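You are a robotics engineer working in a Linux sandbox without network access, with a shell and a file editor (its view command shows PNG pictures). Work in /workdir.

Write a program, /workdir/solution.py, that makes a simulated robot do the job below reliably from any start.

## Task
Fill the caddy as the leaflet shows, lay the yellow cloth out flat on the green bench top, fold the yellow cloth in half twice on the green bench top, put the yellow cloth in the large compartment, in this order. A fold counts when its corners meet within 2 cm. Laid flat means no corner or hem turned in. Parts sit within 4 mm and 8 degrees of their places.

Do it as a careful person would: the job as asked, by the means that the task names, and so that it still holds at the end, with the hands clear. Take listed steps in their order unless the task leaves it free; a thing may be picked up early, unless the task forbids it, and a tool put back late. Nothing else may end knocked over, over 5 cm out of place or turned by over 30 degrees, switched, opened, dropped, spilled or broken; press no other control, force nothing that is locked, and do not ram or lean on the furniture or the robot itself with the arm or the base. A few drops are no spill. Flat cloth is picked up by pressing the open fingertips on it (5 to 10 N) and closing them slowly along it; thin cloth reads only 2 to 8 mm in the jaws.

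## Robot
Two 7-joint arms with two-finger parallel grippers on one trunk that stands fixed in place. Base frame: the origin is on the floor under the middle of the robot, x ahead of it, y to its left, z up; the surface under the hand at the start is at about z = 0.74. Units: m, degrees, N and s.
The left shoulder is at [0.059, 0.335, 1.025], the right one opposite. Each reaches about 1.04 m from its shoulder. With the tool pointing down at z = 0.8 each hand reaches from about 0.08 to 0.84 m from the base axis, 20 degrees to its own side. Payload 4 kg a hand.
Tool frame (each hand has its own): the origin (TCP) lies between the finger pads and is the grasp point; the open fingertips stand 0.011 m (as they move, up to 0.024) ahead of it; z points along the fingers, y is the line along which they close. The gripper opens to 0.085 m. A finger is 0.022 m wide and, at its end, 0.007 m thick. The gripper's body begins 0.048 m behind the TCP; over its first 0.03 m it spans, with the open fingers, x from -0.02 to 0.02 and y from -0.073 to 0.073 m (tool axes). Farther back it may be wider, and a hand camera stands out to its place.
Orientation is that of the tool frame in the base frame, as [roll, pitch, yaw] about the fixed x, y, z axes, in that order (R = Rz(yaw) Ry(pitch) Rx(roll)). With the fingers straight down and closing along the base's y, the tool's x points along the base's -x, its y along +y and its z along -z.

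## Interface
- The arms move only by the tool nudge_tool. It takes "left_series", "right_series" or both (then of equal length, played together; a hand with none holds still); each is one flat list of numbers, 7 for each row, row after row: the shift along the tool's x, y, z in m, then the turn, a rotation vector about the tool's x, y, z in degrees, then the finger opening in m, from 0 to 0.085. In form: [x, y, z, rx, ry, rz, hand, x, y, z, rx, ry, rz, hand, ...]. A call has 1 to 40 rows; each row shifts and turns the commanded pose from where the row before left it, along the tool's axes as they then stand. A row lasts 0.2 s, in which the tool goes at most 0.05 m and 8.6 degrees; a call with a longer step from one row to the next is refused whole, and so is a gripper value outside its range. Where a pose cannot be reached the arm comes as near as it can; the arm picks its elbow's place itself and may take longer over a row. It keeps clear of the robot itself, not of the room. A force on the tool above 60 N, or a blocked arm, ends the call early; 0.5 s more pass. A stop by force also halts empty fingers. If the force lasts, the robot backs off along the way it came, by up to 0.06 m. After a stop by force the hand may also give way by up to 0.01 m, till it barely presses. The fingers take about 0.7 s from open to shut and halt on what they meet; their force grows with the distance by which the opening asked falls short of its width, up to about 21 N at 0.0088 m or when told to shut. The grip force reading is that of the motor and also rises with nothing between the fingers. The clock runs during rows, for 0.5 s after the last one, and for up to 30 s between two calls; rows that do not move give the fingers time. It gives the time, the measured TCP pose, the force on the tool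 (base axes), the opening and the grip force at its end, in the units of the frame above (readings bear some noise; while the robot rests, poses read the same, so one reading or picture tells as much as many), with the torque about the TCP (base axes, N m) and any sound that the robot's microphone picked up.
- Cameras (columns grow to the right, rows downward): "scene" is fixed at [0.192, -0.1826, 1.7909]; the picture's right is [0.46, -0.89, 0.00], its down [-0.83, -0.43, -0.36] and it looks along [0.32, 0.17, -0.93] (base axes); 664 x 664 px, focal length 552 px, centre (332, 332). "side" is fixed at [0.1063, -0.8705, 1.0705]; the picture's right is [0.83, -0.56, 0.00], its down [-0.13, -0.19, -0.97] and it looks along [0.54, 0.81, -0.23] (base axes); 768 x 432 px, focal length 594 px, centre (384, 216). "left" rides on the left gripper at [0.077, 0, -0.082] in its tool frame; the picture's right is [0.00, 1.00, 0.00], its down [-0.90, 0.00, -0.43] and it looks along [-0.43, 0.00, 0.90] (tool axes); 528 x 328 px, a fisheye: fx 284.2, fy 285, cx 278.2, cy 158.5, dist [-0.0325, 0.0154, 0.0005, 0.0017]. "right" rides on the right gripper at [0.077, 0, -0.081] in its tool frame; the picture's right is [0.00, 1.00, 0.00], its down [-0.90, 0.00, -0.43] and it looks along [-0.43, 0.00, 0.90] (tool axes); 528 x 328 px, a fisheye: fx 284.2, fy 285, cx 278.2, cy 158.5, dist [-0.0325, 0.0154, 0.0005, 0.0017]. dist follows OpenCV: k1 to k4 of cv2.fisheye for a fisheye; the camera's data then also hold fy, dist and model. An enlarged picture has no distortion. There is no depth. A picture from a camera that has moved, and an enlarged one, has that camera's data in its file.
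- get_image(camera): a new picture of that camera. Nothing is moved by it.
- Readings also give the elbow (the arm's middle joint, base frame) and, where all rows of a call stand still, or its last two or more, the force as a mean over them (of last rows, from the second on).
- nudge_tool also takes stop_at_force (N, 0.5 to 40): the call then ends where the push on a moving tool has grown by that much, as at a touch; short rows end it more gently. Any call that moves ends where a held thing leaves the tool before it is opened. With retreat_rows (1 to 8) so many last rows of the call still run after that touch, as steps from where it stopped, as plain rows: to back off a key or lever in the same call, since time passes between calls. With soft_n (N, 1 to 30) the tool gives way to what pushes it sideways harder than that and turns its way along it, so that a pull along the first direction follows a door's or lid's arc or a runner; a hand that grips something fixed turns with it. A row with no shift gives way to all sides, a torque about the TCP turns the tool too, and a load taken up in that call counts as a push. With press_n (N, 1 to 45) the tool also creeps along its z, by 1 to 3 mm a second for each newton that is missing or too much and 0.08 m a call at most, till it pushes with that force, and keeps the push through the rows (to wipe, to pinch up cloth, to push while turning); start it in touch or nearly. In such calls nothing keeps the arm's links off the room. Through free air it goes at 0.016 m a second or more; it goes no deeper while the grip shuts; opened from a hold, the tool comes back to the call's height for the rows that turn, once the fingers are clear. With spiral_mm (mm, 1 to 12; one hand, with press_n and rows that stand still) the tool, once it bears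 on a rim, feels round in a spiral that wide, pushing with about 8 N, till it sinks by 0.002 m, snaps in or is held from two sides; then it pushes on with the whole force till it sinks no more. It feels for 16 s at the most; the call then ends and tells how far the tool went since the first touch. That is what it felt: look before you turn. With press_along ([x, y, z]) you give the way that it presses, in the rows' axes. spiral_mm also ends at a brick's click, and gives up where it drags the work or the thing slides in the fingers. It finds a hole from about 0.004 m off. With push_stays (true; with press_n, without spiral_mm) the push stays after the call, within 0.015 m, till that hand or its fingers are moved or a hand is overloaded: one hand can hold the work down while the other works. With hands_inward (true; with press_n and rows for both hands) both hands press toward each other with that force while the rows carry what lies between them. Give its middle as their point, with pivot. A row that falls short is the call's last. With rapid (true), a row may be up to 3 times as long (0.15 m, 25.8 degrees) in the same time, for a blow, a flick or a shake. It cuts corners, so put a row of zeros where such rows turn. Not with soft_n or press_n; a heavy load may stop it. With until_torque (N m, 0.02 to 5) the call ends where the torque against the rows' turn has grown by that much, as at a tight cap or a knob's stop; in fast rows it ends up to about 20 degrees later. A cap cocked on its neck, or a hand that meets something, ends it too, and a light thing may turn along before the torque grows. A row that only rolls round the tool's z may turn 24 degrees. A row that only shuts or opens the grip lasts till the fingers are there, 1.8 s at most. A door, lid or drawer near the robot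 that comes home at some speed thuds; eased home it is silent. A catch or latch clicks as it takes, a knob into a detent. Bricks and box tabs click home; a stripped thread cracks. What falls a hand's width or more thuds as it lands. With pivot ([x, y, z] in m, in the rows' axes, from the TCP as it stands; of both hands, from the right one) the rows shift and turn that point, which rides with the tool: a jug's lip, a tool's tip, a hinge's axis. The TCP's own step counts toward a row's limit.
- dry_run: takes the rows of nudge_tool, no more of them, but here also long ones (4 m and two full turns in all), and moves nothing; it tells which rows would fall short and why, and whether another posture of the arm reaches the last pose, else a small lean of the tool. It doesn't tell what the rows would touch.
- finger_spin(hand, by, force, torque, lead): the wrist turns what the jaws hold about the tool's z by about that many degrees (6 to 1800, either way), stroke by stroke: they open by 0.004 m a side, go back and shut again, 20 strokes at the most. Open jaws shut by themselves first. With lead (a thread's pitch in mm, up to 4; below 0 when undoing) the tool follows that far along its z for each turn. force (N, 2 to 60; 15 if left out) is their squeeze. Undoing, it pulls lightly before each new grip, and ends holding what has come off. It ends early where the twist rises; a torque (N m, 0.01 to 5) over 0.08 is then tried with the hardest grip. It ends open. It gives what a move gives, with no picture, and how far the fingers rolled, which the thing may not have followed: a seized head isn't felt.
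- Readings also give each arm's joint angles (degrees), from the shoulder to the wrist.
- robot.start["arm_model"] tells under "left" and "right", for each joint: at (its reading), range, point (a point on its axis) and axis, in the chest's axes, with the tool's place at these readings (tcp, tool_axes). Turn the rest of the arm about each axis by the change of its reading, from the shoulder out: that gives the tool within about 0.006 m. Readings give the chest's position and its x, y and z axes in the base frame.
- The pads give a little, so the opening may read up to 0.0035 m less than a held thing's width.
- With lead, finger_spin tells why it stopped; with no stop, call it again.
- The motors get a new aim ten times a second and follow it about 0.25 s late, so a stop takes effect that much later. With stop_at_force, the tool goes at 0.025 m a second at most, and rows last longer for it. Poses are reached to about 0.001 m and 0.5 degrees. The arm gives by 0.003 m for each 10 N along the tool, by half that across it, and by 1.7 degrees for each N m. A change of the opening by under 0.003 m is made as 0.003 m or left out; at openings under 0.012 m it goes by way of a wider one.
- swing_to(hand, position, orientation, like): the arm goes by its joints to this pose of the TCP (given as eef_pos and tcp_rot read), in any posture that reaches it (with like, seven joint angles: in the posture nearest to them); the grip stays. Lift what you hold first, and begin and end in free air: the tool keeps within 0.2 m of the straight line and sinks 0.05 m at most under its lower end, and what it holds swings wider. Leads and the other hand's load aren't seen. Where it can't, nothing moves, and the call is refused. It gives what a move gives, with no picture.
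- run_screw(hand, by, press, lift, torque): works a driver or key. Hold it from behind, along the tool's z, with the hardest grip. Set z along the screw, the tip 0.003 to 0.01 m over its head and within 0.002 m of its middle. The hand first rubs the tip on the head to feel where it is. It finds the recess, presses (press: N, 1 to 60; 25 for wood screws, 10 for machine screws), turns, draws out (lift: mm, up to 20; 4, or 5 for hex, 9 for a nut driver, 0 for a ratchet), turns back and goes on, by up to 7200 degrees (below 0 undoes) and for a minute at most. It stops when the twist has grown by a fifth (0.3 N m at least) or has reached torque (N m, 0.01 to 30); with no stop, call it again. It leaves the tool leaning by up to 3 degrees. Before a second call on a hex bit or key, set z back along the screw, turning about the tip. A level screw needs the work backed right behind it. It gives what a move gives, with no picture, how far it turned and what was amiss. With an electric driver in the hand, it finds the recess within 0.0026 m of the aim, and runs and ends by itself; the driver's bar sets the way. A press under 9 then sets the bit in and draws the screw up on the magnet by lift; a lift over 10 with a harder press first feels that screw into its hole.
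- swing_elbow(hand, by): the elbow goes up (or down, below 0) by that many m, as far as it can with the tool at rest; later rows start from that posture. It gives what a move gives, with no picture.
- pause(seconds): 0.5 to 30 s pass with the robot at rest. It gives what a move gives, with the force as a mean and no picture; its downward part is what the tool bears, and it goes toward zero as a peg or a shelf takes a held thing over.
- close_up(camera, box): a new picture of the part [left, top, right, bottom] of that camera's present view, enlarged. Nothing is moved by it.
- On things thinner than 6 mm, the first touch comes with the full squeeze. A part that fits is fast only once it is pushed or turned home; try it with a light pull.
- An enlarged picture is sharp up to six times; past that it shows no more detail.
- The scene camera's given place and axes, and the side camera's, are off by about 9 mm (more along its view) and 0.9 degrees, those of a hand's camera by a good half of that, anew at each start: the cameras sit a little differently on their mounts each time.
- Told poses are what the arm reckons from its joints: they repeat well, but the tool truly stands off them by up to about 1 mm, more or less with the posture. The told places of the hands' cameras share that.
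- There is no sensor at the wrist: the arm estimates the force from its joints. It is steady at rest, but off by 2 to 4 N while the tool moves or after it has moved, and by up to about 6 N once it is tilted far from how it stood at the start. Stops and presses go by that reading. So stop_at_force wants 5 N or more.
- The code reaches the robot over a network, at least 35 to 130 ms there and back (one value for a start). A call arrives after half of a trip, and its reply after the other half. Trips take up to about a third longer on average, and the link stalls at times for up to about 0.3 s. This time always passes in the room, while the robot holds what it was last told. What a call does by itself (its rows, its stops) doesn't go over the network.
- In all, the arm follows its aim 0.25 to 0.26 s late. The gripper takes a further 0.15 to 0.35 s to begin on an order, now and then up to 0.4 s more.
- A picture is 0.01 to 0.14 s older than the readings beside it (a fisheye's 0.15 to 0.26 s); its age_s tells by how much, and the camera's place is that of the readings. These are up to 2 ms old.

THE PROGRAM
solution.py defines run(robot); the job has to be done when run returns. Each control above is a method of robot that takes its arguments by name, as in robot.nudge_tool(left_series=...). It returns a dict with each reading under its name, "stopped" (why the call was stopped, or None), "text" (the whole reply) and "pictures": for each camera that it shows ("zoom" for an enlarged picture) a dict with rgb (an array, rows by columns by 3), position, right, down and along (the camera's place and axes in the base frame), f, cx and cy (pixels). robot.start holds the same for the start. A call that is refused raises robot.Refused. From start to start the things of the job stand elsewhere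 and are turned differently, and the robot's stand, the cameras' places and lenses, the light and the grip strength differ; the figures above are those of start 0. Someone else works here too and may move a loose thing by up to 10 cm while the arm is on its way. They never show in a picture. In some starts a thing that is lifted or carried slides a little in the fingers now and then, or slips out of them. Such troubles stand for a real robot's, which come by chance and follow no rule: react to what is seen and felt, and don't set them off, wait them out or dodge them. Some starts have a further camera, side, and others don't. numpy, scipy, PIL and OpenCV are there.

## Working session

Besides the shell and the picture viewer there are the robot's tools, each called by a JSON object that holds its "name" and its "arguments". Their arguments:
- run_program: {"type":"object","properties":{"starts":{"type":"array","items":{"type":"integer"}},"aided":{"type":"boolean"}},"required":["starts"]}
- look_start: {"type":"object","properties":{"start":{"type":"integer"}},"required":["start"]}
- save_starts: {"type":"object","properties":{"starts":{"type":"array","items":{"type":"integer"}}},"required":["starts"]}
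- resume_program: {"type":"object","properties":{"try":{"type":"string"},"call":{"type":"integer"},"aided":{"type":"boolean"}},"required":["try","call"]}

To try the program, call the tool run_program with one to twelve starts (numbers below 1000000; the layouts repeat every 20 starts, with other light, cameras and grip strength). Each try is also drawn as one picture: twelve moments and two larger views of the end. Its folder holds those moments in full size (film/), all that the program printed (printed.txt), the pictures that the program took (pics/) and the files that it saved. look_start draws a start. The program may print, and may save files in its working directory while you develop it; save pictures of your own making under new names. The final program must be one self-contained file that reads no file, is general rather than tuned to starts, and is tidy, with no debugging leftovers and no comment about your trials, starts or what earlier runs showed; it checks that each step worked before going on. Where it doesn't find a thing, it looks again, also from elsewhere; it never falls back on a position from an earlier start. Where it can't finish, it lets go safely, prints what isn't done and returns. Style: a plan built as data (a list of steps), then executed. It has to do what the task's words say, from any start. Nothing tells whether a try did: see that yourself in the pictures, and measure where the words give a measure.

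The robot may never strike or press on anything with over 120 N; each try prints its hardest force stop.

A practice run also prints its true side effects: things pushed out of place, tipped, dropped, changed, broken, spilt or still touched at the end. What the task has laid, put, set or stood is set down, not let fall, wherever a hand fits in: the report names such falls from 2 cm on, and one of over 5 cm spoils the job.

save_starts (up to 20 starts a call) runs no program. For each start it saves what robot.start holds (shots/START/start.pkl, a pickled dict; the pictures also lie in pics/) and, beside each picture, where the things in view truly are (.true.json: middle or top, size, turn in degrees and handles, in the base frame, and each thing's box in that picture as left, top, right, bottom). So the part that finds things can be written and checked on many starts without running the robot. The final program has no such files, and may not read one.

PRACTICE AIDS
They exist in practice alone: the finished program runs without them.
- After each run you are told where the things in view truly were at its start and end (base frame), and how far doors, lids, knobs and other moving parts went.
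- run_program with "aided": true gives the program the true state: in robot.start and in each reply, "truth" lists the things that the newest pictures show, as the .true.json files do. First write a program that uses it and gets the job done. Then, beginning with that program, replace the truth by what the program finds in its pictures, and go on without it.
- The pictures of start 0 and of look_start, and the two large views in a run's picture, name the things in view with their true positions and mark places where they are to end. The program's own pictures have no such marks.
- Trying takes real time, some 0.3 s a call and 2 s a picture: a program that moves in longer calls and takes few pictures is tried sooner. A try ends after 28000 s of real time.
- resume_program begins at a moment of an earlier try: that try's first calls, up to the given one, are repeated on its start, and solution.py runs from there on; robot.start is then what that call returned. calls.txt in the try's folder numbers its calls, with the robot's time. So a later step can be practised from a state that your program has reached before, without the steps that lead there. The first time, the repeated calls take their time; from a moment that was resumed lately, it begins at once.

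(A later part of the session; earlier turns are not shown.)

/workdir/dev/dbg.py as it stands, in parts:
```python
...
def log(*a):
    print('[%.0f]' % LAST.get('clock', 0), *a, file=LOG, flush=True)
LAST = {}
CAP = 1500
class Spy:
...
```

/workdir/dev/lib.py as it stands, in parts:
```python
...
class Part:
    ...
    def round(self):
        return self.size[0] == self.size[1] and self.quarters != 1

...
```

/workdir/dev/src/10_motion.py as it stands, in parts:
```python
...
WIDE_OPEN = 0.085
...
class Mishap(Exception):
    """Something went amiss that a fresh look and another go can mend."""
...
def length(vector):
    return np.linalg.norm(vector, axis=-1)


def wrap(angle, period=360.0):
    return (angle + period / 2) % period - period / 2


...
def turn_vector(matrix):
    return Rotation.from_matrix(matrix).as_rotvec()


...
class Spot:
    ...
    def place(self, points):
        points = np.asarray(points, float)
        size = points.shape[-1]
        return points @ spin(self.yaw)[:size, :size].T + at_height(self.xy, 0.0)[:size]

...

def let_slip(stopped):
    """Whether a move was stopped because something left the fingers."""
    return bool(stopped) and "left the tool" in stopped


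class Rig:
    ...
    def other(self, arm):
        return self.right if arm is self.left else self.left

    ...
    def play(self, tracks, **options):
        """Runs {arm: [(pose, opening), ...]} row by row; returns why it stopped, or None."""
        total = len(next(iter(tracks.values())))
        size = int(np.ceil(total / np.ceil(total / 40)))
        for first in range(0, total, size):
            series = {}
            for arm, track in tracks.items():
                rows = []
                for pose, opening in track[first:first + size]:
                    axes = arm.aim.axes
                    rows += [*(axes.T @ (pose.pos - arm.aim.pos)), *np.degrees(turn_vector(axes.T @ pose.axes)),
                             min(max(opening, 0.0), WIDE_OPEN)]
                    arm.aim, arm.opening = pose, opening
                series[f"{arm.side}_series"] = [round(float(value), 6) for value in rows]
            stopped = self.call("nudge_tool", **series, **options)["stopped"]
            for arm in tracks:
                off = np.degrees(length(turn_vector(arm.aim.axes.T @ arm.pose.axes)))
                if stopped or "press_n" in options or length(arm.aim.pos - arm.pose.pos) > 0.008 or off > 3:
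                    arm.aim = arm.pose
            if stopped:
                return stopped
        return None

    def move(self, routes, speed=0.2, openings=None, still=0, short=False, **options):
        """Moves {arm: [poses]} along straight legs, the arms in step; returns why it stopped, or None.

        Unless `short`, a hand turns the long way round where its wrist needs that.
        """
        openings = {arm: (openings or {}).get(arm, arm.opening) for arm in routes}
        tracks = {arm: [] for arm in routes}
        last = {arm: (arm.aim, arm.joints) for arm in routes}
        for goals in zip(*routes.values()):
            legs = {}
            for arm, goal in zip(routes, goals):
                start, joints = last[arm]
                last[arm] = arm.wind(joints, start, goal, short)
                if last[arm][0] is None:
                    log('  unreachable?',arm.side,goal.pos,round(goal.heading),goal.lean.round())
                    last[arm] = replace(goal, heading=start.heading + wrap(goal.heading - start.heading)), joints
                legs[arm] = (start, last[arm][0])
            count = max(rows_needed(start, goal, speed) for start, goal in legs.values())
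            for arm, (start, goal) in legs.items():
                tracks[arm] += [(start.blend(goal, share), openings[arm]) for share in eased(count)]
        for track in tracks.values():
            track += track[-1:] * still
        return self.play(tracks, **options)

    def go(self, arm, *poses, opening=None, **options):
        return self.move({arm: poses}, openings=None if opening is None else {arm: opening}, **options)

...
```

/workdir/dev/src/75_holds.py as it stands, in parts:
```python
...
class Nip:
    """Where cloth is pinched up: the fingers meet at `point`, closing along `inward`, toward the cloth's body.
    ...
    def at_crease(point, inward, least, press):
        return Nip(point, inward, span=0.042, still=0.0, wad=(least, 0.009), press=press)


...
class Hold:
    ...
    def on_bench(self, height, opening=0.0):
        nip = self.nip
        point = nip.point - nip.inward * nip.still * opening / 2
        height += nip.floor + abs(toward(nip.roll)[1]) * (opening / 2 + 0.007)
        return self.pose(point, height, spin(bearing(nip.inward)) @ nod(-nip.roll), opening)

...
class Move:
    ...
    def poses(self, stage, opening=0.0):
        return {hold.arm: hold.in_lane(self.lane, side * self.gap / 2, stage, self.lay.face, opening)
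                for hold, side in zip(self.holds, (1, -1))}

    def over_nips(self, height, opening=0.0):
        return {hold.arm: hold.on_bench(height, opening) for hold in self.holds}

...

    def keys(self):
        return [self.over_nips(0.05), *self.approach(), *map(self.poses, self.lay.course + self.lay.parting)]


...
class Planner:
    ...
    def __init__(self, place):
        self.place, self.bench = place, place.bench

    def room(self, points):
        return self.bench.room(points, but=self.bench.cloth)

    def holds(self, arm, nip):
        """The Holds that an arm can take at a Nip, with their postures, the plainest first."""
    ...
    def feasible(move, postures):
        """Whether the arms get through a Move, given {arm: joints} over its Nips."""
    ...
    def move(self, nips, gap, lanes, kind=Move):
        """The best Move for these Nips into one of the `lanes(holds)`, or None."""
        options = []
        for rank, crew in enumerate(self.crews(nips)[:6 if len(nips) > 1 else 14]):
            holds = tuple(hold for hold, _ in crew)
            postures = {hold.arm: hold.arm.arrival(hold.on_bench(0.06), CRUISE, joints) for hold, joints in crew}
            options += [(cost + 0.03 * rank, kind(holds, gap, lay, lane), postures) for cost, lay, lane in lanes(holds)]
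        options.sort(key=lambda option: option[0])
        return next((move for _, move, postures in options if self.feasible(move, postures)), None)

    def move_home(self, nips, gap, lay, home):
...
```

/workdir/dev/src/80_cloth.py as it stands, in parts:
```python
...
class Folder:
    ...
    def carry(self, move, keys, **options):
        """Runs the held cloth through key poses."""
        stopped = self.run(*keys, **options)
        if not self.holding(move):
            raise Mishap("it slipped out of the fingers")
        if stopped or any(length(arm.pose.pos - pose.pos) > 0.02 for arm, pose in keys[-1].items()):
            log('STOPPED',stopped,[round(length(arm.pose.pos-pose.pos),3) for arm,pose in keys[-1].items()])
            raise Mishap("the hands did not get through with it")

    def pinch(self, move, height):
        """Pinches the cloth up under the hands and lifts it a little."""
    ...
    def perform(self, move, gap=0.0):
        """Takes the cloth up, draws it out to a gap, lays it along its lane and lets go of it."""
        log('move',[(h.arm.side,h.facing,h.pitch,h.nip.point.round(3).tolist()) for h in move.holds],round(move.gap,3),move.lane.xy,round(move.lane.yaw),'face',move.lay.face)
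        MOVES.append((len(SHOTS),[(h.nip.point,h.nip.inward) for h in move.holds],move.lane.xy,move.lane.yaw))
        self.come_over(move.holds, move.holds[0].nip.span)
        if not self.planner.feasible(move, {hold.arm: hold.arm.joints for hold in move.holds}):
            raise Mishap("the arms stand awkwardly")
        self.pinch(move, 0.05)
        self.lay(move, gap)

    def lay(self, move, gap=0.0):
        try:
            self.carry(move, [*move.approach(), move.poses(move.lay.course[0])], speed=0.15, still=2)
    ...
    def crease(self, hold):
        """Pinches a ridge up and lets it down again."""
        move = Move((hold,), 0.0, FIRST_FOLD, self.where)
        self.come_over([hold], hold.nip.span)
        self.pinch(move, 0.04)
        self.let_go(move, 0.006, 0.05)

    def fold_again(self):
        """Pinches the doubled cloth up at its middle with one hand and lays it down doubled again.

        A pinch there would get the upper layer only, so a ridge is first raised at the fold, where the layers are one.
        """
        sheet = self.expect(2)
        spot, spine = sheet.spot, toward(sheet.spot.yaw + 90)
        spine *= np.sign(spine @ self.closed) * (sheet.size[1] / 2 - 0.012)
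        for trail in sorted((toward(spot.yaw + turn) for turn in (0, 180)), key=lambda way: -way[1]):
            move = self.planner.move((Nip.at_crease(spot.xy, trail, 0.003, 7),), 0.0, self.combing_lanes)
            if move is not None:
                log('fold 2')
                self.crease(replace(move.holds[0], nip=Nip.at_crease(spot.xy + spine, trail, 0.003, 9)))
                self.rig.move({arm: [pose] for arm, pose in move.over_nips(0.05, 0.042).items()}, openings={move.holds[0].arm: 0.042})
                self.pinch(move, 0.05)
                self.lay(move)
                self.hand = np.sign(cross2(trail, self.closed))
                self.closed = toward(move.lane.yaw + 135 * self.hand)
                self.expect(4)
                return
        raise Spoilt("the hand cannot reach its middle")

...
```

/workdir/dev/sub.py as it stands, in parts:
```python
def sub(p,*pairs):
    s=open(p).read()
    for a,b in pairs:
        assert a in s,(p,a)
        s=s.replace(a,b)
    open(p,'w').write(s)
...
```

```bash
cd /workdir/dev; cat > /tmp/ed.py <<'EOF'
from sub import sub, between
sub('src/10_motion.py',
('''def let_slip(stopped):''','''def as_rows(start, track):
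    """The rows of a series that lead from a pose through [(pose, opening), ...]."""
    rows = []
    for pose, opening in track:
        axes = start.axes
        rows += [*(axes.T @ (pose.pos - start.pos)), *np.degrees(turn_vector(axes.T @ pose.axes)),
                 min(max(opening, 0.0), WIDE_OPEN)]
        start = pose
    return [round(float(value), 6) for value in rows]


def let_slip(stopped):'''),
('''                rows = []
                for pose, opening in track[first:first + size]:
                    axes = arm.aim.axes
                    rows += [*(axes.T @ (pose.pos - arm.aim.pos)), *np.degrees(turn_vector(axes.T @ pose.axes)),
                             min(max(opening, 0.0), WIDE_OPEN)]
                    arm.aim, arm.opening = pose, opening
                series[f"{arm.side}_series"] = [round(float(value), 6) for value in rows]
''','''                series[f"{arm.side}_series"] = as_rows(arm.aim, track[first:first + size])
                arm.aim, arm.opening = track[first:first + size][-1]
'''),
('''    def move(self, routes, speed=0.2''','''    def gets_through(self, keys):
        """Whether the robot itself sees nothing against running the hands through [{arm: pose}, ...]."""
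        series = {f"{arm.side}_series": as_rows(arm.aim, [(poses[arm], 0.0) for poses in keys]) for arm in keys[0]}
        try:
            log('  dry',t:=self.robot.dry_run(**series)["text"]); return "fall short" not in t
            return "fall short" not in self.robot.dry_run(**series)["text"]
        except self.robot.Refused:
            log('  dry refused')
            return True

    def move(self, routes, speed=0.2'''))
sub('src/75_holds.py',
('''    def keys(self):''','''    def resembles(self, other):
        return (self.lay.course == other.lay.course and length(self.lane.xy - other.lane.xy) < 0.08
                and abs(wrap(self.lane.yaw - other.lane.yaw)) < 13
                and [(hold.arm, hold.facing) for hold in self.holds] == [(hold.arm, hold.facing) for hold in other.holds])

    def keys(self):'''),
('''        self.place, self.bench = place, place.bench

    def room''','''        self.place, self.bench = place, place.bench
        self.barred = []                # the Moves that the arms turned out not to manage

    def room'''),
('''        return next((move for _, move, postures in options if self.feasible(move, postures)), None)''',
'''        return next((move for _, move, postures in options
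                     if not any(map(move.resembles, self.barred)) and self.feasible(move, postures)), None)'''))
sub('src/80_cloth.py',
('''        if stopped or any(length(arm.pose.pos - pose.pos) > 0.02 for arm, pose in keys[-1].items()):
''','''        if stopped or any(length(arm.pose.pos - pose.pos) > 0.02 for arm, pose in keys[-1].items()):
            self.planner.barred.append(move)
'''),
('''        if not self.planner.feasible(move, {hold.arm: hold.arm.joints for hold in move.holds}):
            raise Mishap("the arms stand awkwardly")
        self.pinch(move, 0.05)
        self.lay(move, gap)

    def lay(self, move, gap=0.0):
        try:''','''        self.transfer(move, gap)

    def transfer(self, move, gap=0.0):
        """Performs a Move with the hands already over its Nips."""
        postures = {hold.arm: hold.arm.joints for hold in move.holds}
        if len(postures)==1: self.rig.gets_through(move.keys())
        if not self.planner.feasible(move, postures) or (len(postures) > 1 and not self.rig.gets_through(move.keys())):
            self.planner.barred.append(move)
            raise Mishap("the arms stand awkwardly")
        self.pinch(move, 0.05)
        try:'''),
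('''                self.crease(replace(move.holds[0], nip=Nip.at_crease(spot.xy + spine, trail, 0.003, 9)))
                self.rig.move({arm: [pose] for arm, pose in move.over_nips(0.05, 0.042).items()}, openings={move.holds[0].arm: 0.042})
                self.pinch(move, 0.05)
                self.lay(move)
''','''                hold = move.holds[0]
                self.crease(replace(hold, nip=Nip.at_crease(spot.xy + spine, trail, 0.003, 9)))
                self.rig.go(hold.arm, hold.on_bench(0.05, hold.nip.span), opening=hold.nip.span)
                self.transfer(move)
'''))
sub('dbg.py',('CAP = 1500','CAP = 1700'))
EOF
cp /tmp/ed.py ./_ed.py; python3 _ed.py; rm _ed.py; ./build.sh empty.py; grep -n "self.lay(" src/*.py; cat fake.py; cat t_plan.py
```

```text
"""Offline: a Workplace with a kinematic fake robot, for the planner."""
from t_survey import *
import time,lib
def bench_of(i):
    f=f'/workdir/dev/cache/b{i}.pkl'
    if not os.path.exists(f):
        d=sorted(glob.glob(f'/workdir/runs/03[5678]_start{i}'))[-1]; _,S,eyes,views=load(d); b=Bench(views); b.spots={}
        os.makedirs('/workdir/dev/cache',exist_ok=True); pickle.dump(b,open(f,'wb'))
    return pickle.load(open(f,'rb'))
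class R:
    def __init__(s,i): s.start=pickle.load(open(f'/workdir/shots/{i}/start.pkl','rb'))
def place_of(i):
    p=Workplace(R(i)); p.bench=bench_of(i); p.bench.seated=[]
    for a in p.arms: a.room=p.bench.hand_room
    return p
from fake import *
lib.log=lambda *a:None
import sys
rng=np.random.default_rng(1)
for i in range(int(sys.argv[1]),20,2):
    p=place_of(i); b=p.bench; b.seated=list(PARTS)
    for a in p.arms:
        a.aim=a.pose=Pose(a.around(a.sign*47,0.40,1.02),a.sign*110); a.joints=a.posture(a.aim)
    f=Folder(p); pl=f.planner; end=b.left_end(); out=[f'{i} home {f.home.round(2)} end {end.xy.round(2)} {round(end.yaw)}']
    t0=time.time(); ok=[0,0,0,0]; N=4; T=[0]*4
    for n in range(N):
        def timed(k,fn):
            t=time.time(); r=fn(); T[k]=max(T[k],time.time()-t); ok[k]+=r is not None; return r
        # spread from a random pair
        yaw=rng.uniform(-50,50)+rng.choice((0,180)); c=f.home+rng.uniform(-.03,.03,2); sp=Spot(c,yaw)
        cs=[Corner(0,sp.place([-0.1,s*0.13]),toward(yaw-s*45),90,1) for s in (1,-1)]
        m=timed(0,lambda:pl.move_home((Nip.at_corner(cs[0],-45),Nip.at_corner(cs[1],45)),0.212,SPREAD,f.home))
        if m is None: continue
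        spot=Spot(m.lane.place([0.12,0]),m.lane.yaw); gap=CLOTH_SIDE-0.037
        def f1():
            o=[]
            for trail in (toward(spot.yaw+t) for t in (0,90,180,270)):
                nips=[Nip.at_crease(spot.xy+s*gap/2*across(trail),trail,(0,1)) for s in (1,-1)]
                mv=pl.move_home(nips,gap*1.023,FIRST_FOLD,f.home)
                if mv: o.append((sum(abs(h.pitch) for h in mv.holds)+abs(wrap(mv.lane.yaw-bearing(trail)))/10,mv))
            return min(o,key=lambda x:x[0])[1] if o else None
        m1=timed(1,f1)
        if m1 is None: continue
        spot=Spot(m1.lane.place([0.055,0]),m1.lane.yaw+90); closed=-toward(m1.lane.yaw)
        trail=max((toward(spot.yaw+t) for t in (0,180)),key=lambda w:w[1])
        m2=timed(2,lambda:pl.move((Nip.at_crease(spot.xy,trail,(0,1)),),0.0,f.combing_lanes))
        if m2 is None: out.append(f'F2 fails {spot.xy.round(2)} {round(bearing(trail))}'); continue
        closed=toward(m2.lane.yaw+np.copysign(135,cross2(trail,closed))); c=m2.lane.place([0.055,0])
        m3=timed(3,lambda:pl.move((Nip(c+closed*0.075,-closed,span=0.041),),0.0,f.towing_lanes,Tow))
        out.append(f"[{m2.lane.xy.round(2)} p{m2.holds[0].pitch} "+(f'{m3.holds[0].arm.side[0]} p{m3.holds[0].pitch} {round(wrap(m3.lane.yaw))} c{round(wrap(m3.lane.yaw-b.caddy.yaw))}]' if m3 else f'STOW fails {round(bearing(-closed))}]'))
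    print(ok,np.round(T,1),*out,flush=True)
```

{"name": "run_program", "arguments": {"starts": [124,125,126,127,128,129,130,131,132,133,134,135], "aided": true}}

```text
start 124: the program ran to its end; ended at 762 s after 321 calls; force stops 0; side effects: none; picture: runs/125_start124/film.png
truly, at the start (base frame, m): wooden caddy middle [0.527, -0.278, 0.755], turned -108.0 degrees; divider middle [0.335, 0.296, 0.758], turned -75.0 degrees; cream shoe brush middle [0.571, 0.109, 0.759], turned -140.0 degrees; black shoe brush middle [0.465, -0.034, 0.759], turned -154.0 degrees; round dauber middle [0.42, 0.352, 0.758], turned 33.0 degrees; red wax tin middle [0.488, 0.203, 0.752], turned 8.0 degrees; yellow cloth middle [0.638, 0.288, 0.759], its own corners [[0.618, 0.305, 0.741], [0.627, 0.179, 0.743], [0.753, 0.353, 0.749], [0.637, 0.41, 0.742]], 24% lying open; green bench top top [0.63, 0.0, 0.74], turned -90.0 degrees; large compartment top [0.583, -0.297, 0.746], turned -108.0 degrees
truly, at the end (base frame, m): wooden caddy middle [0.519, -0.273, 0.755], turned -108.0 degrees; divider middle [0.47, -0.258, 0.764], turned -108.0 degrees; cream shoe brush middle [0.445, -0.217, 0.765], turned -108.0 degrees; black shoe brush middle [0.396, -0.201, 0.765], turned -108.0 degrees; round dauber middle [0.415, -0.311, 0.764], turned 17.0 degrees; red wax tin middle [0.366, -0.295, 0.758], turned -16.0 degrees; yellow cloth middle [0.59, -0.276, 0.75], its own corners [[0.574, -0.185, 0.768], [0.563, -0.182, 0.758], [0.563, -0.18, 0.753], [0.57, -0.181, 0.752]], 27% lying open; green bench top top [0.63, 0.0, 0.74], turned -90.0 degrees; large compartment top [0.575, -0.291, 0.746], turned -108.0 degrees
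divider: it slipped out of the fingers

start 125: the program ran to its end; ended at 1705 s after 647 calls; force stops 0; side effects: none; picture: runs/125_start125/film.png
truly, at the start (base frame, m): wooden caddy middle [0.418, -0.523, 0.755], turned -146.0 degrees; divider middle [0.271, 0.152, 0.758], turned -96.0 degrees; cream shoe brush middle [0.409, -0.051, 0.759], turned 18.0 degrees; black shoe brush middle [0.399, 0.128, 0.759], turned 69.0 degrees; round dauber middle [0.237, -0.037, 0.758], turned 106.0 degrees; red wax tin middle [0.269, 0.315, 0.752], turned 5.0 degrees; yellow cloth middle [0.506, 0.153, 0.761], its own corners [[0.505, 0.169, 0.741], [0.49, 0.051, 0.743], [0.631, 0.134, 0.741], [0.509, 0.293, 0.742]], 28% lying open; green bench top top [0.53, -0.15, 0.74], turned -90.0 degrees; large compartment top [0.452, -0.571, 0.746], turned -146.0 degrees; shoe care set leaflet middle [0.748, -0.258, 0.873], turned -91.0 degrees
truly, at the end (base frame, m): wooden caddy middle [0.419, -0.52, 0.755], turned -146.0 degrees; divider middle [0.389, -0.478, 0.764], turned -146.0 degrees; cream shoe brush middle [0.393, -0.429, 0.765], turned 35.0 degrees; black shoe brush middle [0.364, -0.388, 0.765], turned -146.0 degrees; round dauber middle [0.313, -0.486, 0.764], turned -17.0 degrees; red wax tin middle [0.284, -0.445, 0.758], turned -65.0 degrees; yellow cloth middle [0.446, 0.106, 0.742], its own corners [[0.272, 0.023, 0.741], [0.369, 0.286, 0.755], [0.621, 0.185, 0.741], [0.529, -0.08, 0.748]], 93% lying open; green bench top top [0.53, -0.15, 0.74], turned -90.0 degrees; large compartment top [0.452, -0.569, 0.746], turned -146.0 degrees
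cream brush: it slipped out of the fingers
dauber: it is not where it was
cloth: the fingers did not get hold of it
put the cloth in the large compartment: it does not lie as it should
cloth: the fingers did not get hold of it
cloth: the fingers did not get hold of it
cloth: the fingers did not get hold of it
fold the cloth in half again: the fingers did not get hold of it
fold the cloth in half again: it does not lie as it should
cloth: the fingers did not get hold of it

start 126: the program ran to its end; ended at 1701 s after 648 calls; force stops 0; side effects: none; picture: runs/125_start126/film.png
truly, at the start (base frame, m): wooden caddy middle [0.641, -0.393, 0.755], turned -4.0 degrees; divider middle [0.452, 0.17, 0.758], turned -109.0 degrees; cream shoe brush middle [0.583, 0.347, 0.759], turned -99.0 degrees; black shoe brush middle [0.701, -0.064, 0.759], turned -90.0 degrees; round dauber middle [0.623, 0.014, 0.758], turned 81.0 degrees; red wax tin middle [0.419, 0.379, 0.752], turned 139.0 degrees; yellow cloth middle [0.674, 0.166, 0.763], its own corners [[0.662, 0.178, 0.741], [0.679, 0.072, 0.742], [0.612, 0.201, 0.741], [0.651, 0.269, 0.742]], 19% lying open; green bench top top [0.68, -0.1, 0.74], turned -90.0 degrees; large compartment top [0.646, -0.334, 0.746], turned -4.0 degrees
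truly, at the end (base frame, m): wooden caddy middle [0.643, -0.395, 0.755], turned -4.0 degrees; divider middle [0.64, -0.447, 0.764], turned 176.0 degrees; cream shoe brush middle [0.608, -0.481, 0.765], turned 177.0 degrees; black shoe brush middle [0.604, -0.533, 0.765], turned 176.0 degrees; round dauber middle [0.704, -0.487, 0.764], turned 53.0 degrees; red wax tin middle [0.702, -0.54, 0.758], turned 38.0 degrees; yellow cloth middle [0.588, 0.108, 0.745], its own corners [[0.657, 0.27, 0.756], [0.433, 0.114, 0.741], [0.607, -0.09, 0.741], [0.558, 0.1, 0.75]], 61% lying open; green bench top top [0.68, -0.1, 0.74], turned -90.0 degrees; large compartment top [0.647, -0.336, 0.746], turned -4.0 degrees
cloth: the fingers did not get hold of it
fold the cloth in half again: the fingers did not get hold of it
fold the cloth in half again: it does not lie as it should
fold the cloth in half again: the fingers did not get hold of it
fold the cloth in half again: it does not lie as it should
fold the cloth in half again: it does not lie as it should
cloth: the arms stand awkwardly

start 127: the program ran to its end; ended at 1451 s after 536 calls; force stops 0; side effects: none; picture: runs/125_start127/film.png
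truly, at the start (base frame, m): wooden caddy middle [0.634, -0.155, 0.755], turned 9.0 degrees; divider middle [0.409, 0.334, 0.758], turned -89.0 degrees; cream shoe brush middle [0.526, 0.324, 0.759], turned -16.0 degrees; black shoe brush middle [0.636, 0.492, 0.759], turned 177.0 degrees; round dauber middle [0.547, 0.156, 0.758], turned -104.0 degrees; red wax tin middle [0.359, 0.349, 0.752], turned 160.0 degrees; yellow cloth middle [0.661, 0.291, 0.762], its own corners [[0.645, 0.314, 0.741], [0.663, 0.199, 0.742], [0.606, 0.305, 0.756], [0.615, 0.393, 0.741]], 19% lying open; green bench top top [0.68, 0.05, 0.74], turned -90.0 degrees; large compartment top [0.625, -0.097, 0.746], turned 9.0 degrees
truly, at the end (base frame, m): wooden caddy middle [0.634, -0.153, 0.755], turned 9.0 degrees; divider middle [0.642, -0.205, 0.764], turned 9.0 degrees; cream shoe brush middle [0.619, -0.245, 0.765], turned -171.0 degrees; black shoe brush middle [0.628, -0.296, 0.765], turned 9.0 degrees; round dauber middle [0.715, -0.229, 0.764], turned -130.0 degrees; red wax tin middle [0.724, -0.28, 0.758], turned 139.0 degrees; yellow cloth middle [0.639, -0.074, 0.75], its own corners [[0.581, 0.005, 0.75], [0.581, 0.005, 0.747], [0.592, 0.0, 0.768], [0.581, 0.004, 0.756]], 26% lying open; green bench top top [0.68, 0.05, 0.74], turned -90.0 degrees; large compartment top [0.625, -0.095, 0.746], turned 9.0 degrees
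black brush: it is not where it was
fold the cloth in half again: the fingers did not get hold of it
fold the cloth in half again: it does not lie as it should
cloth: the fingers did not get hold of it

start 128: the program ran to its end; ended at 681 s after 296 calls; force stops 0; side effects: none; picture: runs/125_start128/film.png
truly, at the start (base frame, m): wooden caddy middle [0.454, -0.221, 0.755], turned -34.0 degrees; divider middle [0.306, 0.201, 0.758], turned -70.0 degrees; cream shoe brush middle [0.483, 0.067, 0.759], turned -59.0 degrees; black shoe brush middle [0.39, 0.103, 0.759], turned 93.0 degrees; round dauber middle [0.381, 0.452, 0.758], turned 146.0 degrees; red wax tin middle [0.56, 0.465, 0.752], turned -69.0 degrees; yellow cloth middle [0.538, 0.288, 0.759], its own corners [[0.518, 0.305, 0.741], [0.527, 0.179, 0.743], [0.654, 0.353, 0.749], [0.537, 0.409, 0.742]], 24% lying open; green bench top top [0.53, 0.0, 0.74], turned -90.0 degrees; large compartment top [0.486, -0.172, 0.746], turned -34.0 degrees; shoe care set leaflet middle [0.759, 0.0, 0.873], turned -90.0 degrees
truly, at the end (base frame, m): wooden caddy middle [0.458, -0.216, 0.755], turned -34.0 degrees; divider middle [0.428, -0.26, 0.764], turned -34.0 degrees; cream shoe brush middle [0.384, -0.273, 0.765], turned -34.0 degrees; black shoe brush middle [0.356, -0.316, 0.765], turned 146.0 degrees; round dauber middle [0.465, -0.327, 0.764], turned 112.0 degrees; red wax tin middle [0.436, -0.369, 0.758], turned -115.0 degrees; yellow cloth middle [0.441, 0.187, 0.741], its own corners [[0.576, 0.343, 0.741], [0.593, 0.054, 0.749], [0.306, 0.03, 0.744], [0.287, 0.32, 0.746]], 100% lying open; green bench top top [0.53, 0.0, 0.74], turned -90.0 degrees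; large compartment top [0.491, -0.167, 0.746], turned -34.0 degrees
fold the cloth in half: the arms stand awkwardly
fold the cloth in half: the arms stand awkwardly
fold the cloth in half: the arms stand awkwardly
fold the cloth in half: the arms stand awkwardly
Stopped: it went amiss time and again. Not done: fold the cloth in half; fold the cloth in half again; put the cloth in the large compartment; take the hands clear

start 129: the program ran to its end; ended at 1700 s after 626 calls; force stops 0; side effects: none; picture: runs/125_start129/film.png
truly, at the start (base frame, m): wooden caddy middle [0.527, -0.234, 0.755], turned 147.0 degrees; divider middle [0.389, 0.277, 0.758], turned -109.0 degrees; cream shoe brush middle [0.551, 0.116, 0.759], turned 174.0 degrees; black shoe brush middle [0.48, 0.384, 0.759], turned -89.0 degrees; round dauber middle [0.349, 0.03, 0.758], turned 6.0 degrees; red wax tin middle [0.516, 0.484, 0.752], turned 22.0 degrees; yellow cloth middle [0.638, 0.288, 0.759], its own corners [[0.618, 0.305, 0.741], [0.627, 0.179, 0.743], [0.753, 0.353, 0.749], [0.637, 0.41, 0.742]], 24% lying open; green bench top top [0.63, 0.0, 0.74], turned -90.0 degrees; large compartment top [0.495, -0.284, 0.746], turned 147.0 degrees; shoe care set leaflet middle [0.86, 0.053, 0.873], turned -92.0 degrees
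truly, at the end (base frame, m): wooden caddy middle [0.526, -0.239, 0.755], turned 146.0 degrees; divider middle [0.554, -0.196, 0.764], turned 146.0 degrees; cream shoe brush middle [0.601, -0.182, 0.765], turned 146.0 degrees; black shoe brush middle [0.628, -0.14, 0.765], turned 147.0 degrees; round dauber middle [0.519, -0.126, 0.764], turned -23.0 degrees; red wax tin middle [0.546, -0.086, 0.758], turned -41.0 degrees; yellow cloth middle [0.491, 0.198, 0.742], its own corners [[0.665, 0.295, 0.751], [0.396, 0.363, 0.749], [0.327, 0.09, 0.745], [0.568, 0.028, 0.758]], 94% lying open; green bench top top [0.63, 0.0, 0.74], turned -90.0 degrees; large compartment top [0.493, -0.288, 0.746], turned 146.0 degrees; shoe care set leaflet middle [0.86, 0.053, 0.873], turned -92.0 degrees
fold the cloth in half again: the fingers did not get hold of it
fold the cloth in half again: it does not lie as it should
cloth: the fingers did not get hold of it
fold the cloth in half again: the fingers did not get hold of it
fold the cloth in half again: it does not lie as it should

start 130: the program ran to its end; ended at 1703 s after 642 calls; force stops 0; side effects: polish cloth is still touched; picture: runs/125_start130/film.png
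truly, at the start (base frame, m): wooden caddy middle [0.669, -0.366, 0.755], turned 106.0 degrees; divider middle [0.5, 0.29, 0.758], turned -91.0 degrees; cream shoe brush middle [0.653, 0.084, 0.759], turned -56.0 degrees; black shoe brush middle [0.427, 0.089, 0.759], turned 68.0 degrees; round dauber middle [0.449, 0.325, 0.758], turned -161.0 degrees; red wax tin middle [0.375, 0.386, 0.752], turned -176.0 degrees; yellow cloth middle [0.633, 0.39, 0.76], its own corners [[0.624, 0.398, 0.741], [0.639, 0.264, 0.742], [0.581, 0.394, 0.755], [0.59, 0.495, 0.741]], 23% lying open; green bench top top [0.68, 0.05, 0.74], turned -90.0 degrees; large compartment top [0.612, -0.382, 0.746], turned 106.0 degrees; shoe care set leaflet middle [0.86, 0.042, 0.873], turned -102.0 degrees
truly, at the end (base frame, m): wooden caddy middle [0.663, -0.367, 0.755], turned 106.0 degrees; divider middle [0.714, -0.353, 0.764], turned -74.0 degrees; cream shoe brush middle [0.757, -0.372, 0.765], turned 106.0 degrees; black shoe brush middle [0.805, -0.358, 0.765], turned 106.0 degrees; round dauber middle [0.731, -0.277, 0.764], turned 125.0 degrees; red wax tin middle [0.78, -0.262, 0.758], turned 136.0 degrees; yellow cloth middle [0.52, 0.293, 0.742], its own corners [[0.393, 0.17, 0.757], [0.396, 0.413, 0.75], [0.664, 0.434, 0.748], [0.657, 0.148, 0.753]], 95% lying open; green bench top top [0.68, 0.05, 0.74], turned -90.0 degrees; large compartment top [0.606, -0.383, 0.746], turned 106.0 degrees
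cloth: the fingers did not get hold of it
fold the cloth in half again: the fingers did not get hold of it
fold the cloth in half again: it does not lie as it should
fold the cloth in half again: the fingers did not get hold of it
fold the cloth in half again: it does not lie as it should

start 131: the program ran to its end; ended at 1707 s after 590 calls; force stops 0; side effects: polish cloth is still touched; picture: runs/125_start131/film.png
truly, at the start (base frame, m): wooden caddy middle [0.47, -0.528, 0.755], turned 65.0 degrees; divider middle [0.266, 0.101, 0.758], turned -99.0 degrees; cream shoe brush middle [0.425, -0.169, 0.759], turned -79.0 degrees; black shoe brush middle [0.305, -0.064, 0.759], turned -12.0 degrees; round dauber middle [0.44, 0.214, 0.758], turned 63.0 degrees; red wax tin middle [0.48, 0.024, 0.752], turned -126.0 degrees; yellow cloth middle [0.55, 0.234, 0.76], its own corners [[0.534, 0.249, 0.741], [0.546, 0.14, 0.742], [0.53, 0.33, 0.76], [0.524, 0.332, 0.741]], 19% lying open; green bench top top [0.53, -0.1, 0.74], turned -90.0 degrees; large compartment top [0.417, -0.503, 0.746], turned 65.0 degrees; shoe care set leaflet middle [0.723, -0.062, 0.873], turned -99.0 degrees
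truly, at the end (base frame, m): wooden caddy middle [0.469, -0.525, 0.755], turned 66.0 degrees; divider middle [0.517, -0.546, 0.764], turned -114.0 degrees; cream shoe brush middle [0.538, -0.589, 0.765], turned -114.0 degrees; black shoe brush middle [0.585, -0.609, 0.765], turned -114.0 degrees; round dauber middle [0.578, -0.5, 0.764], turned -15.0 degrees; red wax tin middle [0.625, -0.522, 0.758], turned 151.0 degrees; yellow cloth middle [0.442, 0.097, 0.749], its own corners [[0.352, -0.072, 0.761], [0.514, 0.114, 0.749], [0.533, 0.248, 0.741], [0.476, 0.101, 0.749]], 41% lying open; green bench top top [0.53, -0.1, 0.74], turned -90.0 degrees; large compartment top [0.415, -0.501, 0.746], turned 66.0 degrees; shoe care set leaflet middle [0.723, -0.062, 0.873], turned -99.0 degrees
cream brush: it is not where it was
cloth: the arms stand awkwardly
cloth: the arms stand awkwardly
fold the cloth in half: the arms stand awkwardly
fold the cloth in half: the arms stand awkwardly
fold the cloth in half: the arms stand awkwardly
fold the cloth in half again: the fingers did not get hold of it
fold the cloth in half again: it does not lie as it should
cloth: it slipped out of the fingers

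start 132: the program ran to its end; ended at 1702 s after 634 calls; force stops 0; side effects: none; picture: runs/125_start132/film.png
truly, at the start (base frame, m): wooden caddy middle [0.668, -0.27, 0.755], turned 169.0 degrees; divider middle [0.517, 0.287, 0.758], turned -96.0 degrees; cream shoe brush middle [0.58, 0.045, 0.759], turned -135.0 degrees; black shoe brush middle [0.55, 0.532, 0.759], turned -50.0 degrees; round dauber middle [0.637, 0.413, 0.758], turned -78.0 degrees; red wax tin middle [0.641, 0.341, 0.752], turned -168.0 degrees; yellow cloth middle [0.738, 0.338, 0.759], its own corners [[0.718, 0.355, 0.741], [0.727, 0.229, 0.743], [0.853, 0.403, 0.749], [0.737, 0.46, 0.742]], 24% lying open; green bench top top [0.73, 0.05, 0.74], turned -90.0 degrees; large compartment top [0.657, -0.328, 0.746], turned 169.0 degrees
truly, at the end (base frame, m): wooden caddy middle [0.669, -0.272, 0.755], turned 169.0 degrees; divider middle [0.68, -0.221, 0.764], turned -11.0 degrees; cream shoe brush middle [0.716, -0.191, 0.765], turned 169.0 degrees; black shoe brush middle [0.726, -0.141, 0.765], turned 169.0 degrees; round dauber middle [0.62, -0.171, 0.764], turned -148.0 degrees; red wax tin middle [0.629, -0.123, 0.758], turned 123.0 degrees; yellow cloth middle [0.638, 0.109, 0.746], its own corners [[0.695, 0.006, 0.77], [0.48, 0.155, 0.751], [0.717, 0.27, 0.754], [0.72, -0.004, 0.759]], 60% lying open; green bench top top [0.73, 0.05, 0.74], turned -90.0 degrees; large compartment top [0.657, -0.33, 0.746], turned 169.0 degrees; shoe care set leaflet middle [0.946, 0.138, 0.873], turned -95.0 degrees
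cloth: it slipped out of the fingers
fold the cloth in half again: it does not lie as it should
cloth: the fingers did not get hold of it
cloth: the fingers did not get hold of it
fold the cloth in half again: the fingers did not get hold of it
fold the cloth in half again: it does not lie as it should

start 133: the program ran to its end; ended at 667 s after 290 calls; force stops 0; side effects: none; picture: runs/125_start133/film.png
truly, at the start (base frame, m): wooden caddy middle [0.586, -0.263, 0.755], turned -7.0 degrees; divider middle [0.403, 0.233, 0.758], turned -103.0 degrees; cream shoe brush middle [0.646, -0.015, 0.759], turned 159.0 degrees; black shoe brush middle [0.37, -0.148, 0.759], turned 100.0 degrees; round dauber middle [0.492, -0.018, 0.758], turned 41.0 degrees; red wax tin middle [0.551, 0.368, 0.752], turned 169.0 degrees; yellow cloth middle [0.638, 0.238, 0.759], its own corners [[0.618, 0.255, 0.741], [0.627, 0.129, 0.743], [0.753, 0.303, 0.749], [0.637, 0.36, 0.742]], 24% lying open; green bench top top [0.63, -0.05, 0.74], turned -90.0 degrees; large compartment top [0.593, -0.205, 0.746], turned -7.0 degrees
truly, at the end (base frame, m): wooden caddy middle [0.587, -0.266, 0.755], turned -7.0 degrees; divider middle [0.581, -0.318, 0.764], turned 173.0 degrees; cream shoe brush middle [0.547, -0.35, 0.765], turned 173.0 degrees; black shoe brush middle [0.54, -0.403, 0.765], turned -7.0 degrees; round dauber middle [0.644, -0.363, 0.764], turned 8.0 degrees; red wax tin middle [0.637, -0.412, 0.758], turned 86.0 degrees; yellow cloth middle [0.587, -0.218, 0.75], its own corners [[0.51, -0.157, 0.749], [0.522, -0.154, 0.757], [0.521, -0.145, 0.75], [0.512, -0.146, 0.749]], 27% lying open; green bench top top [0.63, -0.05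, 0.74], turned -90.0 degrees; large compartment top [0.594, -0.208, 0.746], turned -7.0 degrees
dauber: it is not where it was

start 134: the program ran to its end; ended at 1267 s after 495 calls; force stops 0; side effects: none; picture: runs/125_start134/film.png
truly, at the start (base frame, m): wooden caddy middle [0.56, -0.269, 0.755], turned -118.0 degrees; divider middle [0.44, 0.359, 0.758], turned -98.0 degrees; cream shoe brush middle [0.553, 0.068, 0.759], turned 125.0 degrees; black shoe brush middle [0.518, 0.298, 0.759], turned -97.0 degrees; round dauber middle [0.484, 0.185, 0.758], turned 17.0 degrees; red wax tin middle [0.378, 0.358, 0.752], turned -162.0 degrees; yellow cloth middle [0.746, 0.346, 0.76], its own corners [[0.718, 0.352, 0.741], [0.755, 0.258, 0.742], [0.758, 0.422, 0.744], [0.704, 0.443, 0.742]], 26% lying open; green bench top top [0.68, 0.0, 0.74], turned -90.0 degrees; large compartment top [0.612, -0.297, 0.746], turned -118.0 degrees; shoe care set leaflet middle [0.904, 0.065, 0.873], turned -91.0 degrees
truly, at the end (base frame, m): wooden caddy middle [0.555, -0.27, 0.755], turned -118.0 degrees; divider middle [0.509, -0.247, 0.764], turned -118.0 degrees; cream shoe brush middle [0.49, -0.204, 0.765], turned 62.0 degrees; black shoe brush middle [0.445, -0.18, 0.765], turned -118.0 degrees; round dauber middle [0.445, -0.29, 0.764], turned -10.0 degrees; red wax tin middle [0.398, -0.267, 0.758], turned 143.0 degrees; yellow cloth middle [0.586, -0.306, 0.75], its own corners [[0.534, -0.233, 0.768], [0.538, -0.225, 0.76], [0.54, -0.222, 0.756], [0.536, -0.225, 0.755]], 26% lying open; green bench top top [0.68, 0.0, 0.74], turned -90.0 degrees; large compartment top [0.607, -0.298, 0.746], turned -118.0 degrees
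red tin: it is not where it was
cloth: it slipped out of the fingers

start 135: the program ran to its end; ended at 1701 s after 652 calls; force stops 0; side effects: polish cloth is still touched; picture: runs/125_start135/film.png
truly, at the start (base frame, m): wooden caddy middle [0.634, -0.445, 0.755], turned -85.0 degrees; divider middle [0.412, 0.203, 0.758], turned -91.0 degrees; cream shoe brush middle [0.511, -0.099, 0.759], turned -40.0 degrees; black shoe brush middle [0.699, -0.168, 0.759], turned -29.0 degrees; round dauber middle [0.667, 0.251, 0.758], turned 39.0 degrees; red wax tin middle [0.624, 0.06, 0.752], turned -45.0 degrees; yellow cloth middle [0.699, 0.174, 0.761], its own corners [[0.69, 0.192, 0.741], [0.679, 0.078, 0.742], [0.656, 0.202, 0.768], [0.714, 0.285, 0.741]], 21% lying open; green bench top top [0.73, -0.1, 0.74], turned -90.0 degrees; large compartment top [0.693, -0.44, 0.746], turned -85.0 degrees
truly, at the end (base frame, m): wooden caddy middle [0.63, -0.445, 0.755], turned -85.0 degrees; divider middle [0.578, -0.45, 0.764], turned -85.0 degrees; cream shoe brush middle [0.538, -0.424, 0.765], turned 95.0 degrees; black shoe brush middle [0.488, -0.428, 0.765], turned -85.0 degrees; round dauber middle [0.548, -0.52, 0.764], turned -58.0 degrees; red wax tin middle [0.497, -0.525, 0.758], turned -79.0 degrees; yellow cloth middle [0.794, 0.075, 0.9], its own corners [[0.791, 0.209, 1.033], [0.803, 0.209, 0.765], [0.838, -0.061, 0.77], [0.792, -0.043, 1.038]], 11% lying open; green bench top top [0.73, -0.1, 0.74], turned -90.0 degrees; large compartment top [0.688, -0.44, 0.746], turned -85.0 degrees; shoe care set leaflet middle [0.921, -0.068, 0.873], turned -100.0 degrees
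cream brush: it slipped out of the fingers
cream brush: it slipped out of the fingers
cream brush: it slipped out of the fingers
dauber: it slipped out of the fingers
cloth: the fingers did not get hold of it
fold the cloth in half again: the fingers did not get hold of it
fold the cloth in half again: it does not lie as it should
cloth: it slipped out of the fingers
cloth: the fingers did not get hold of it
```

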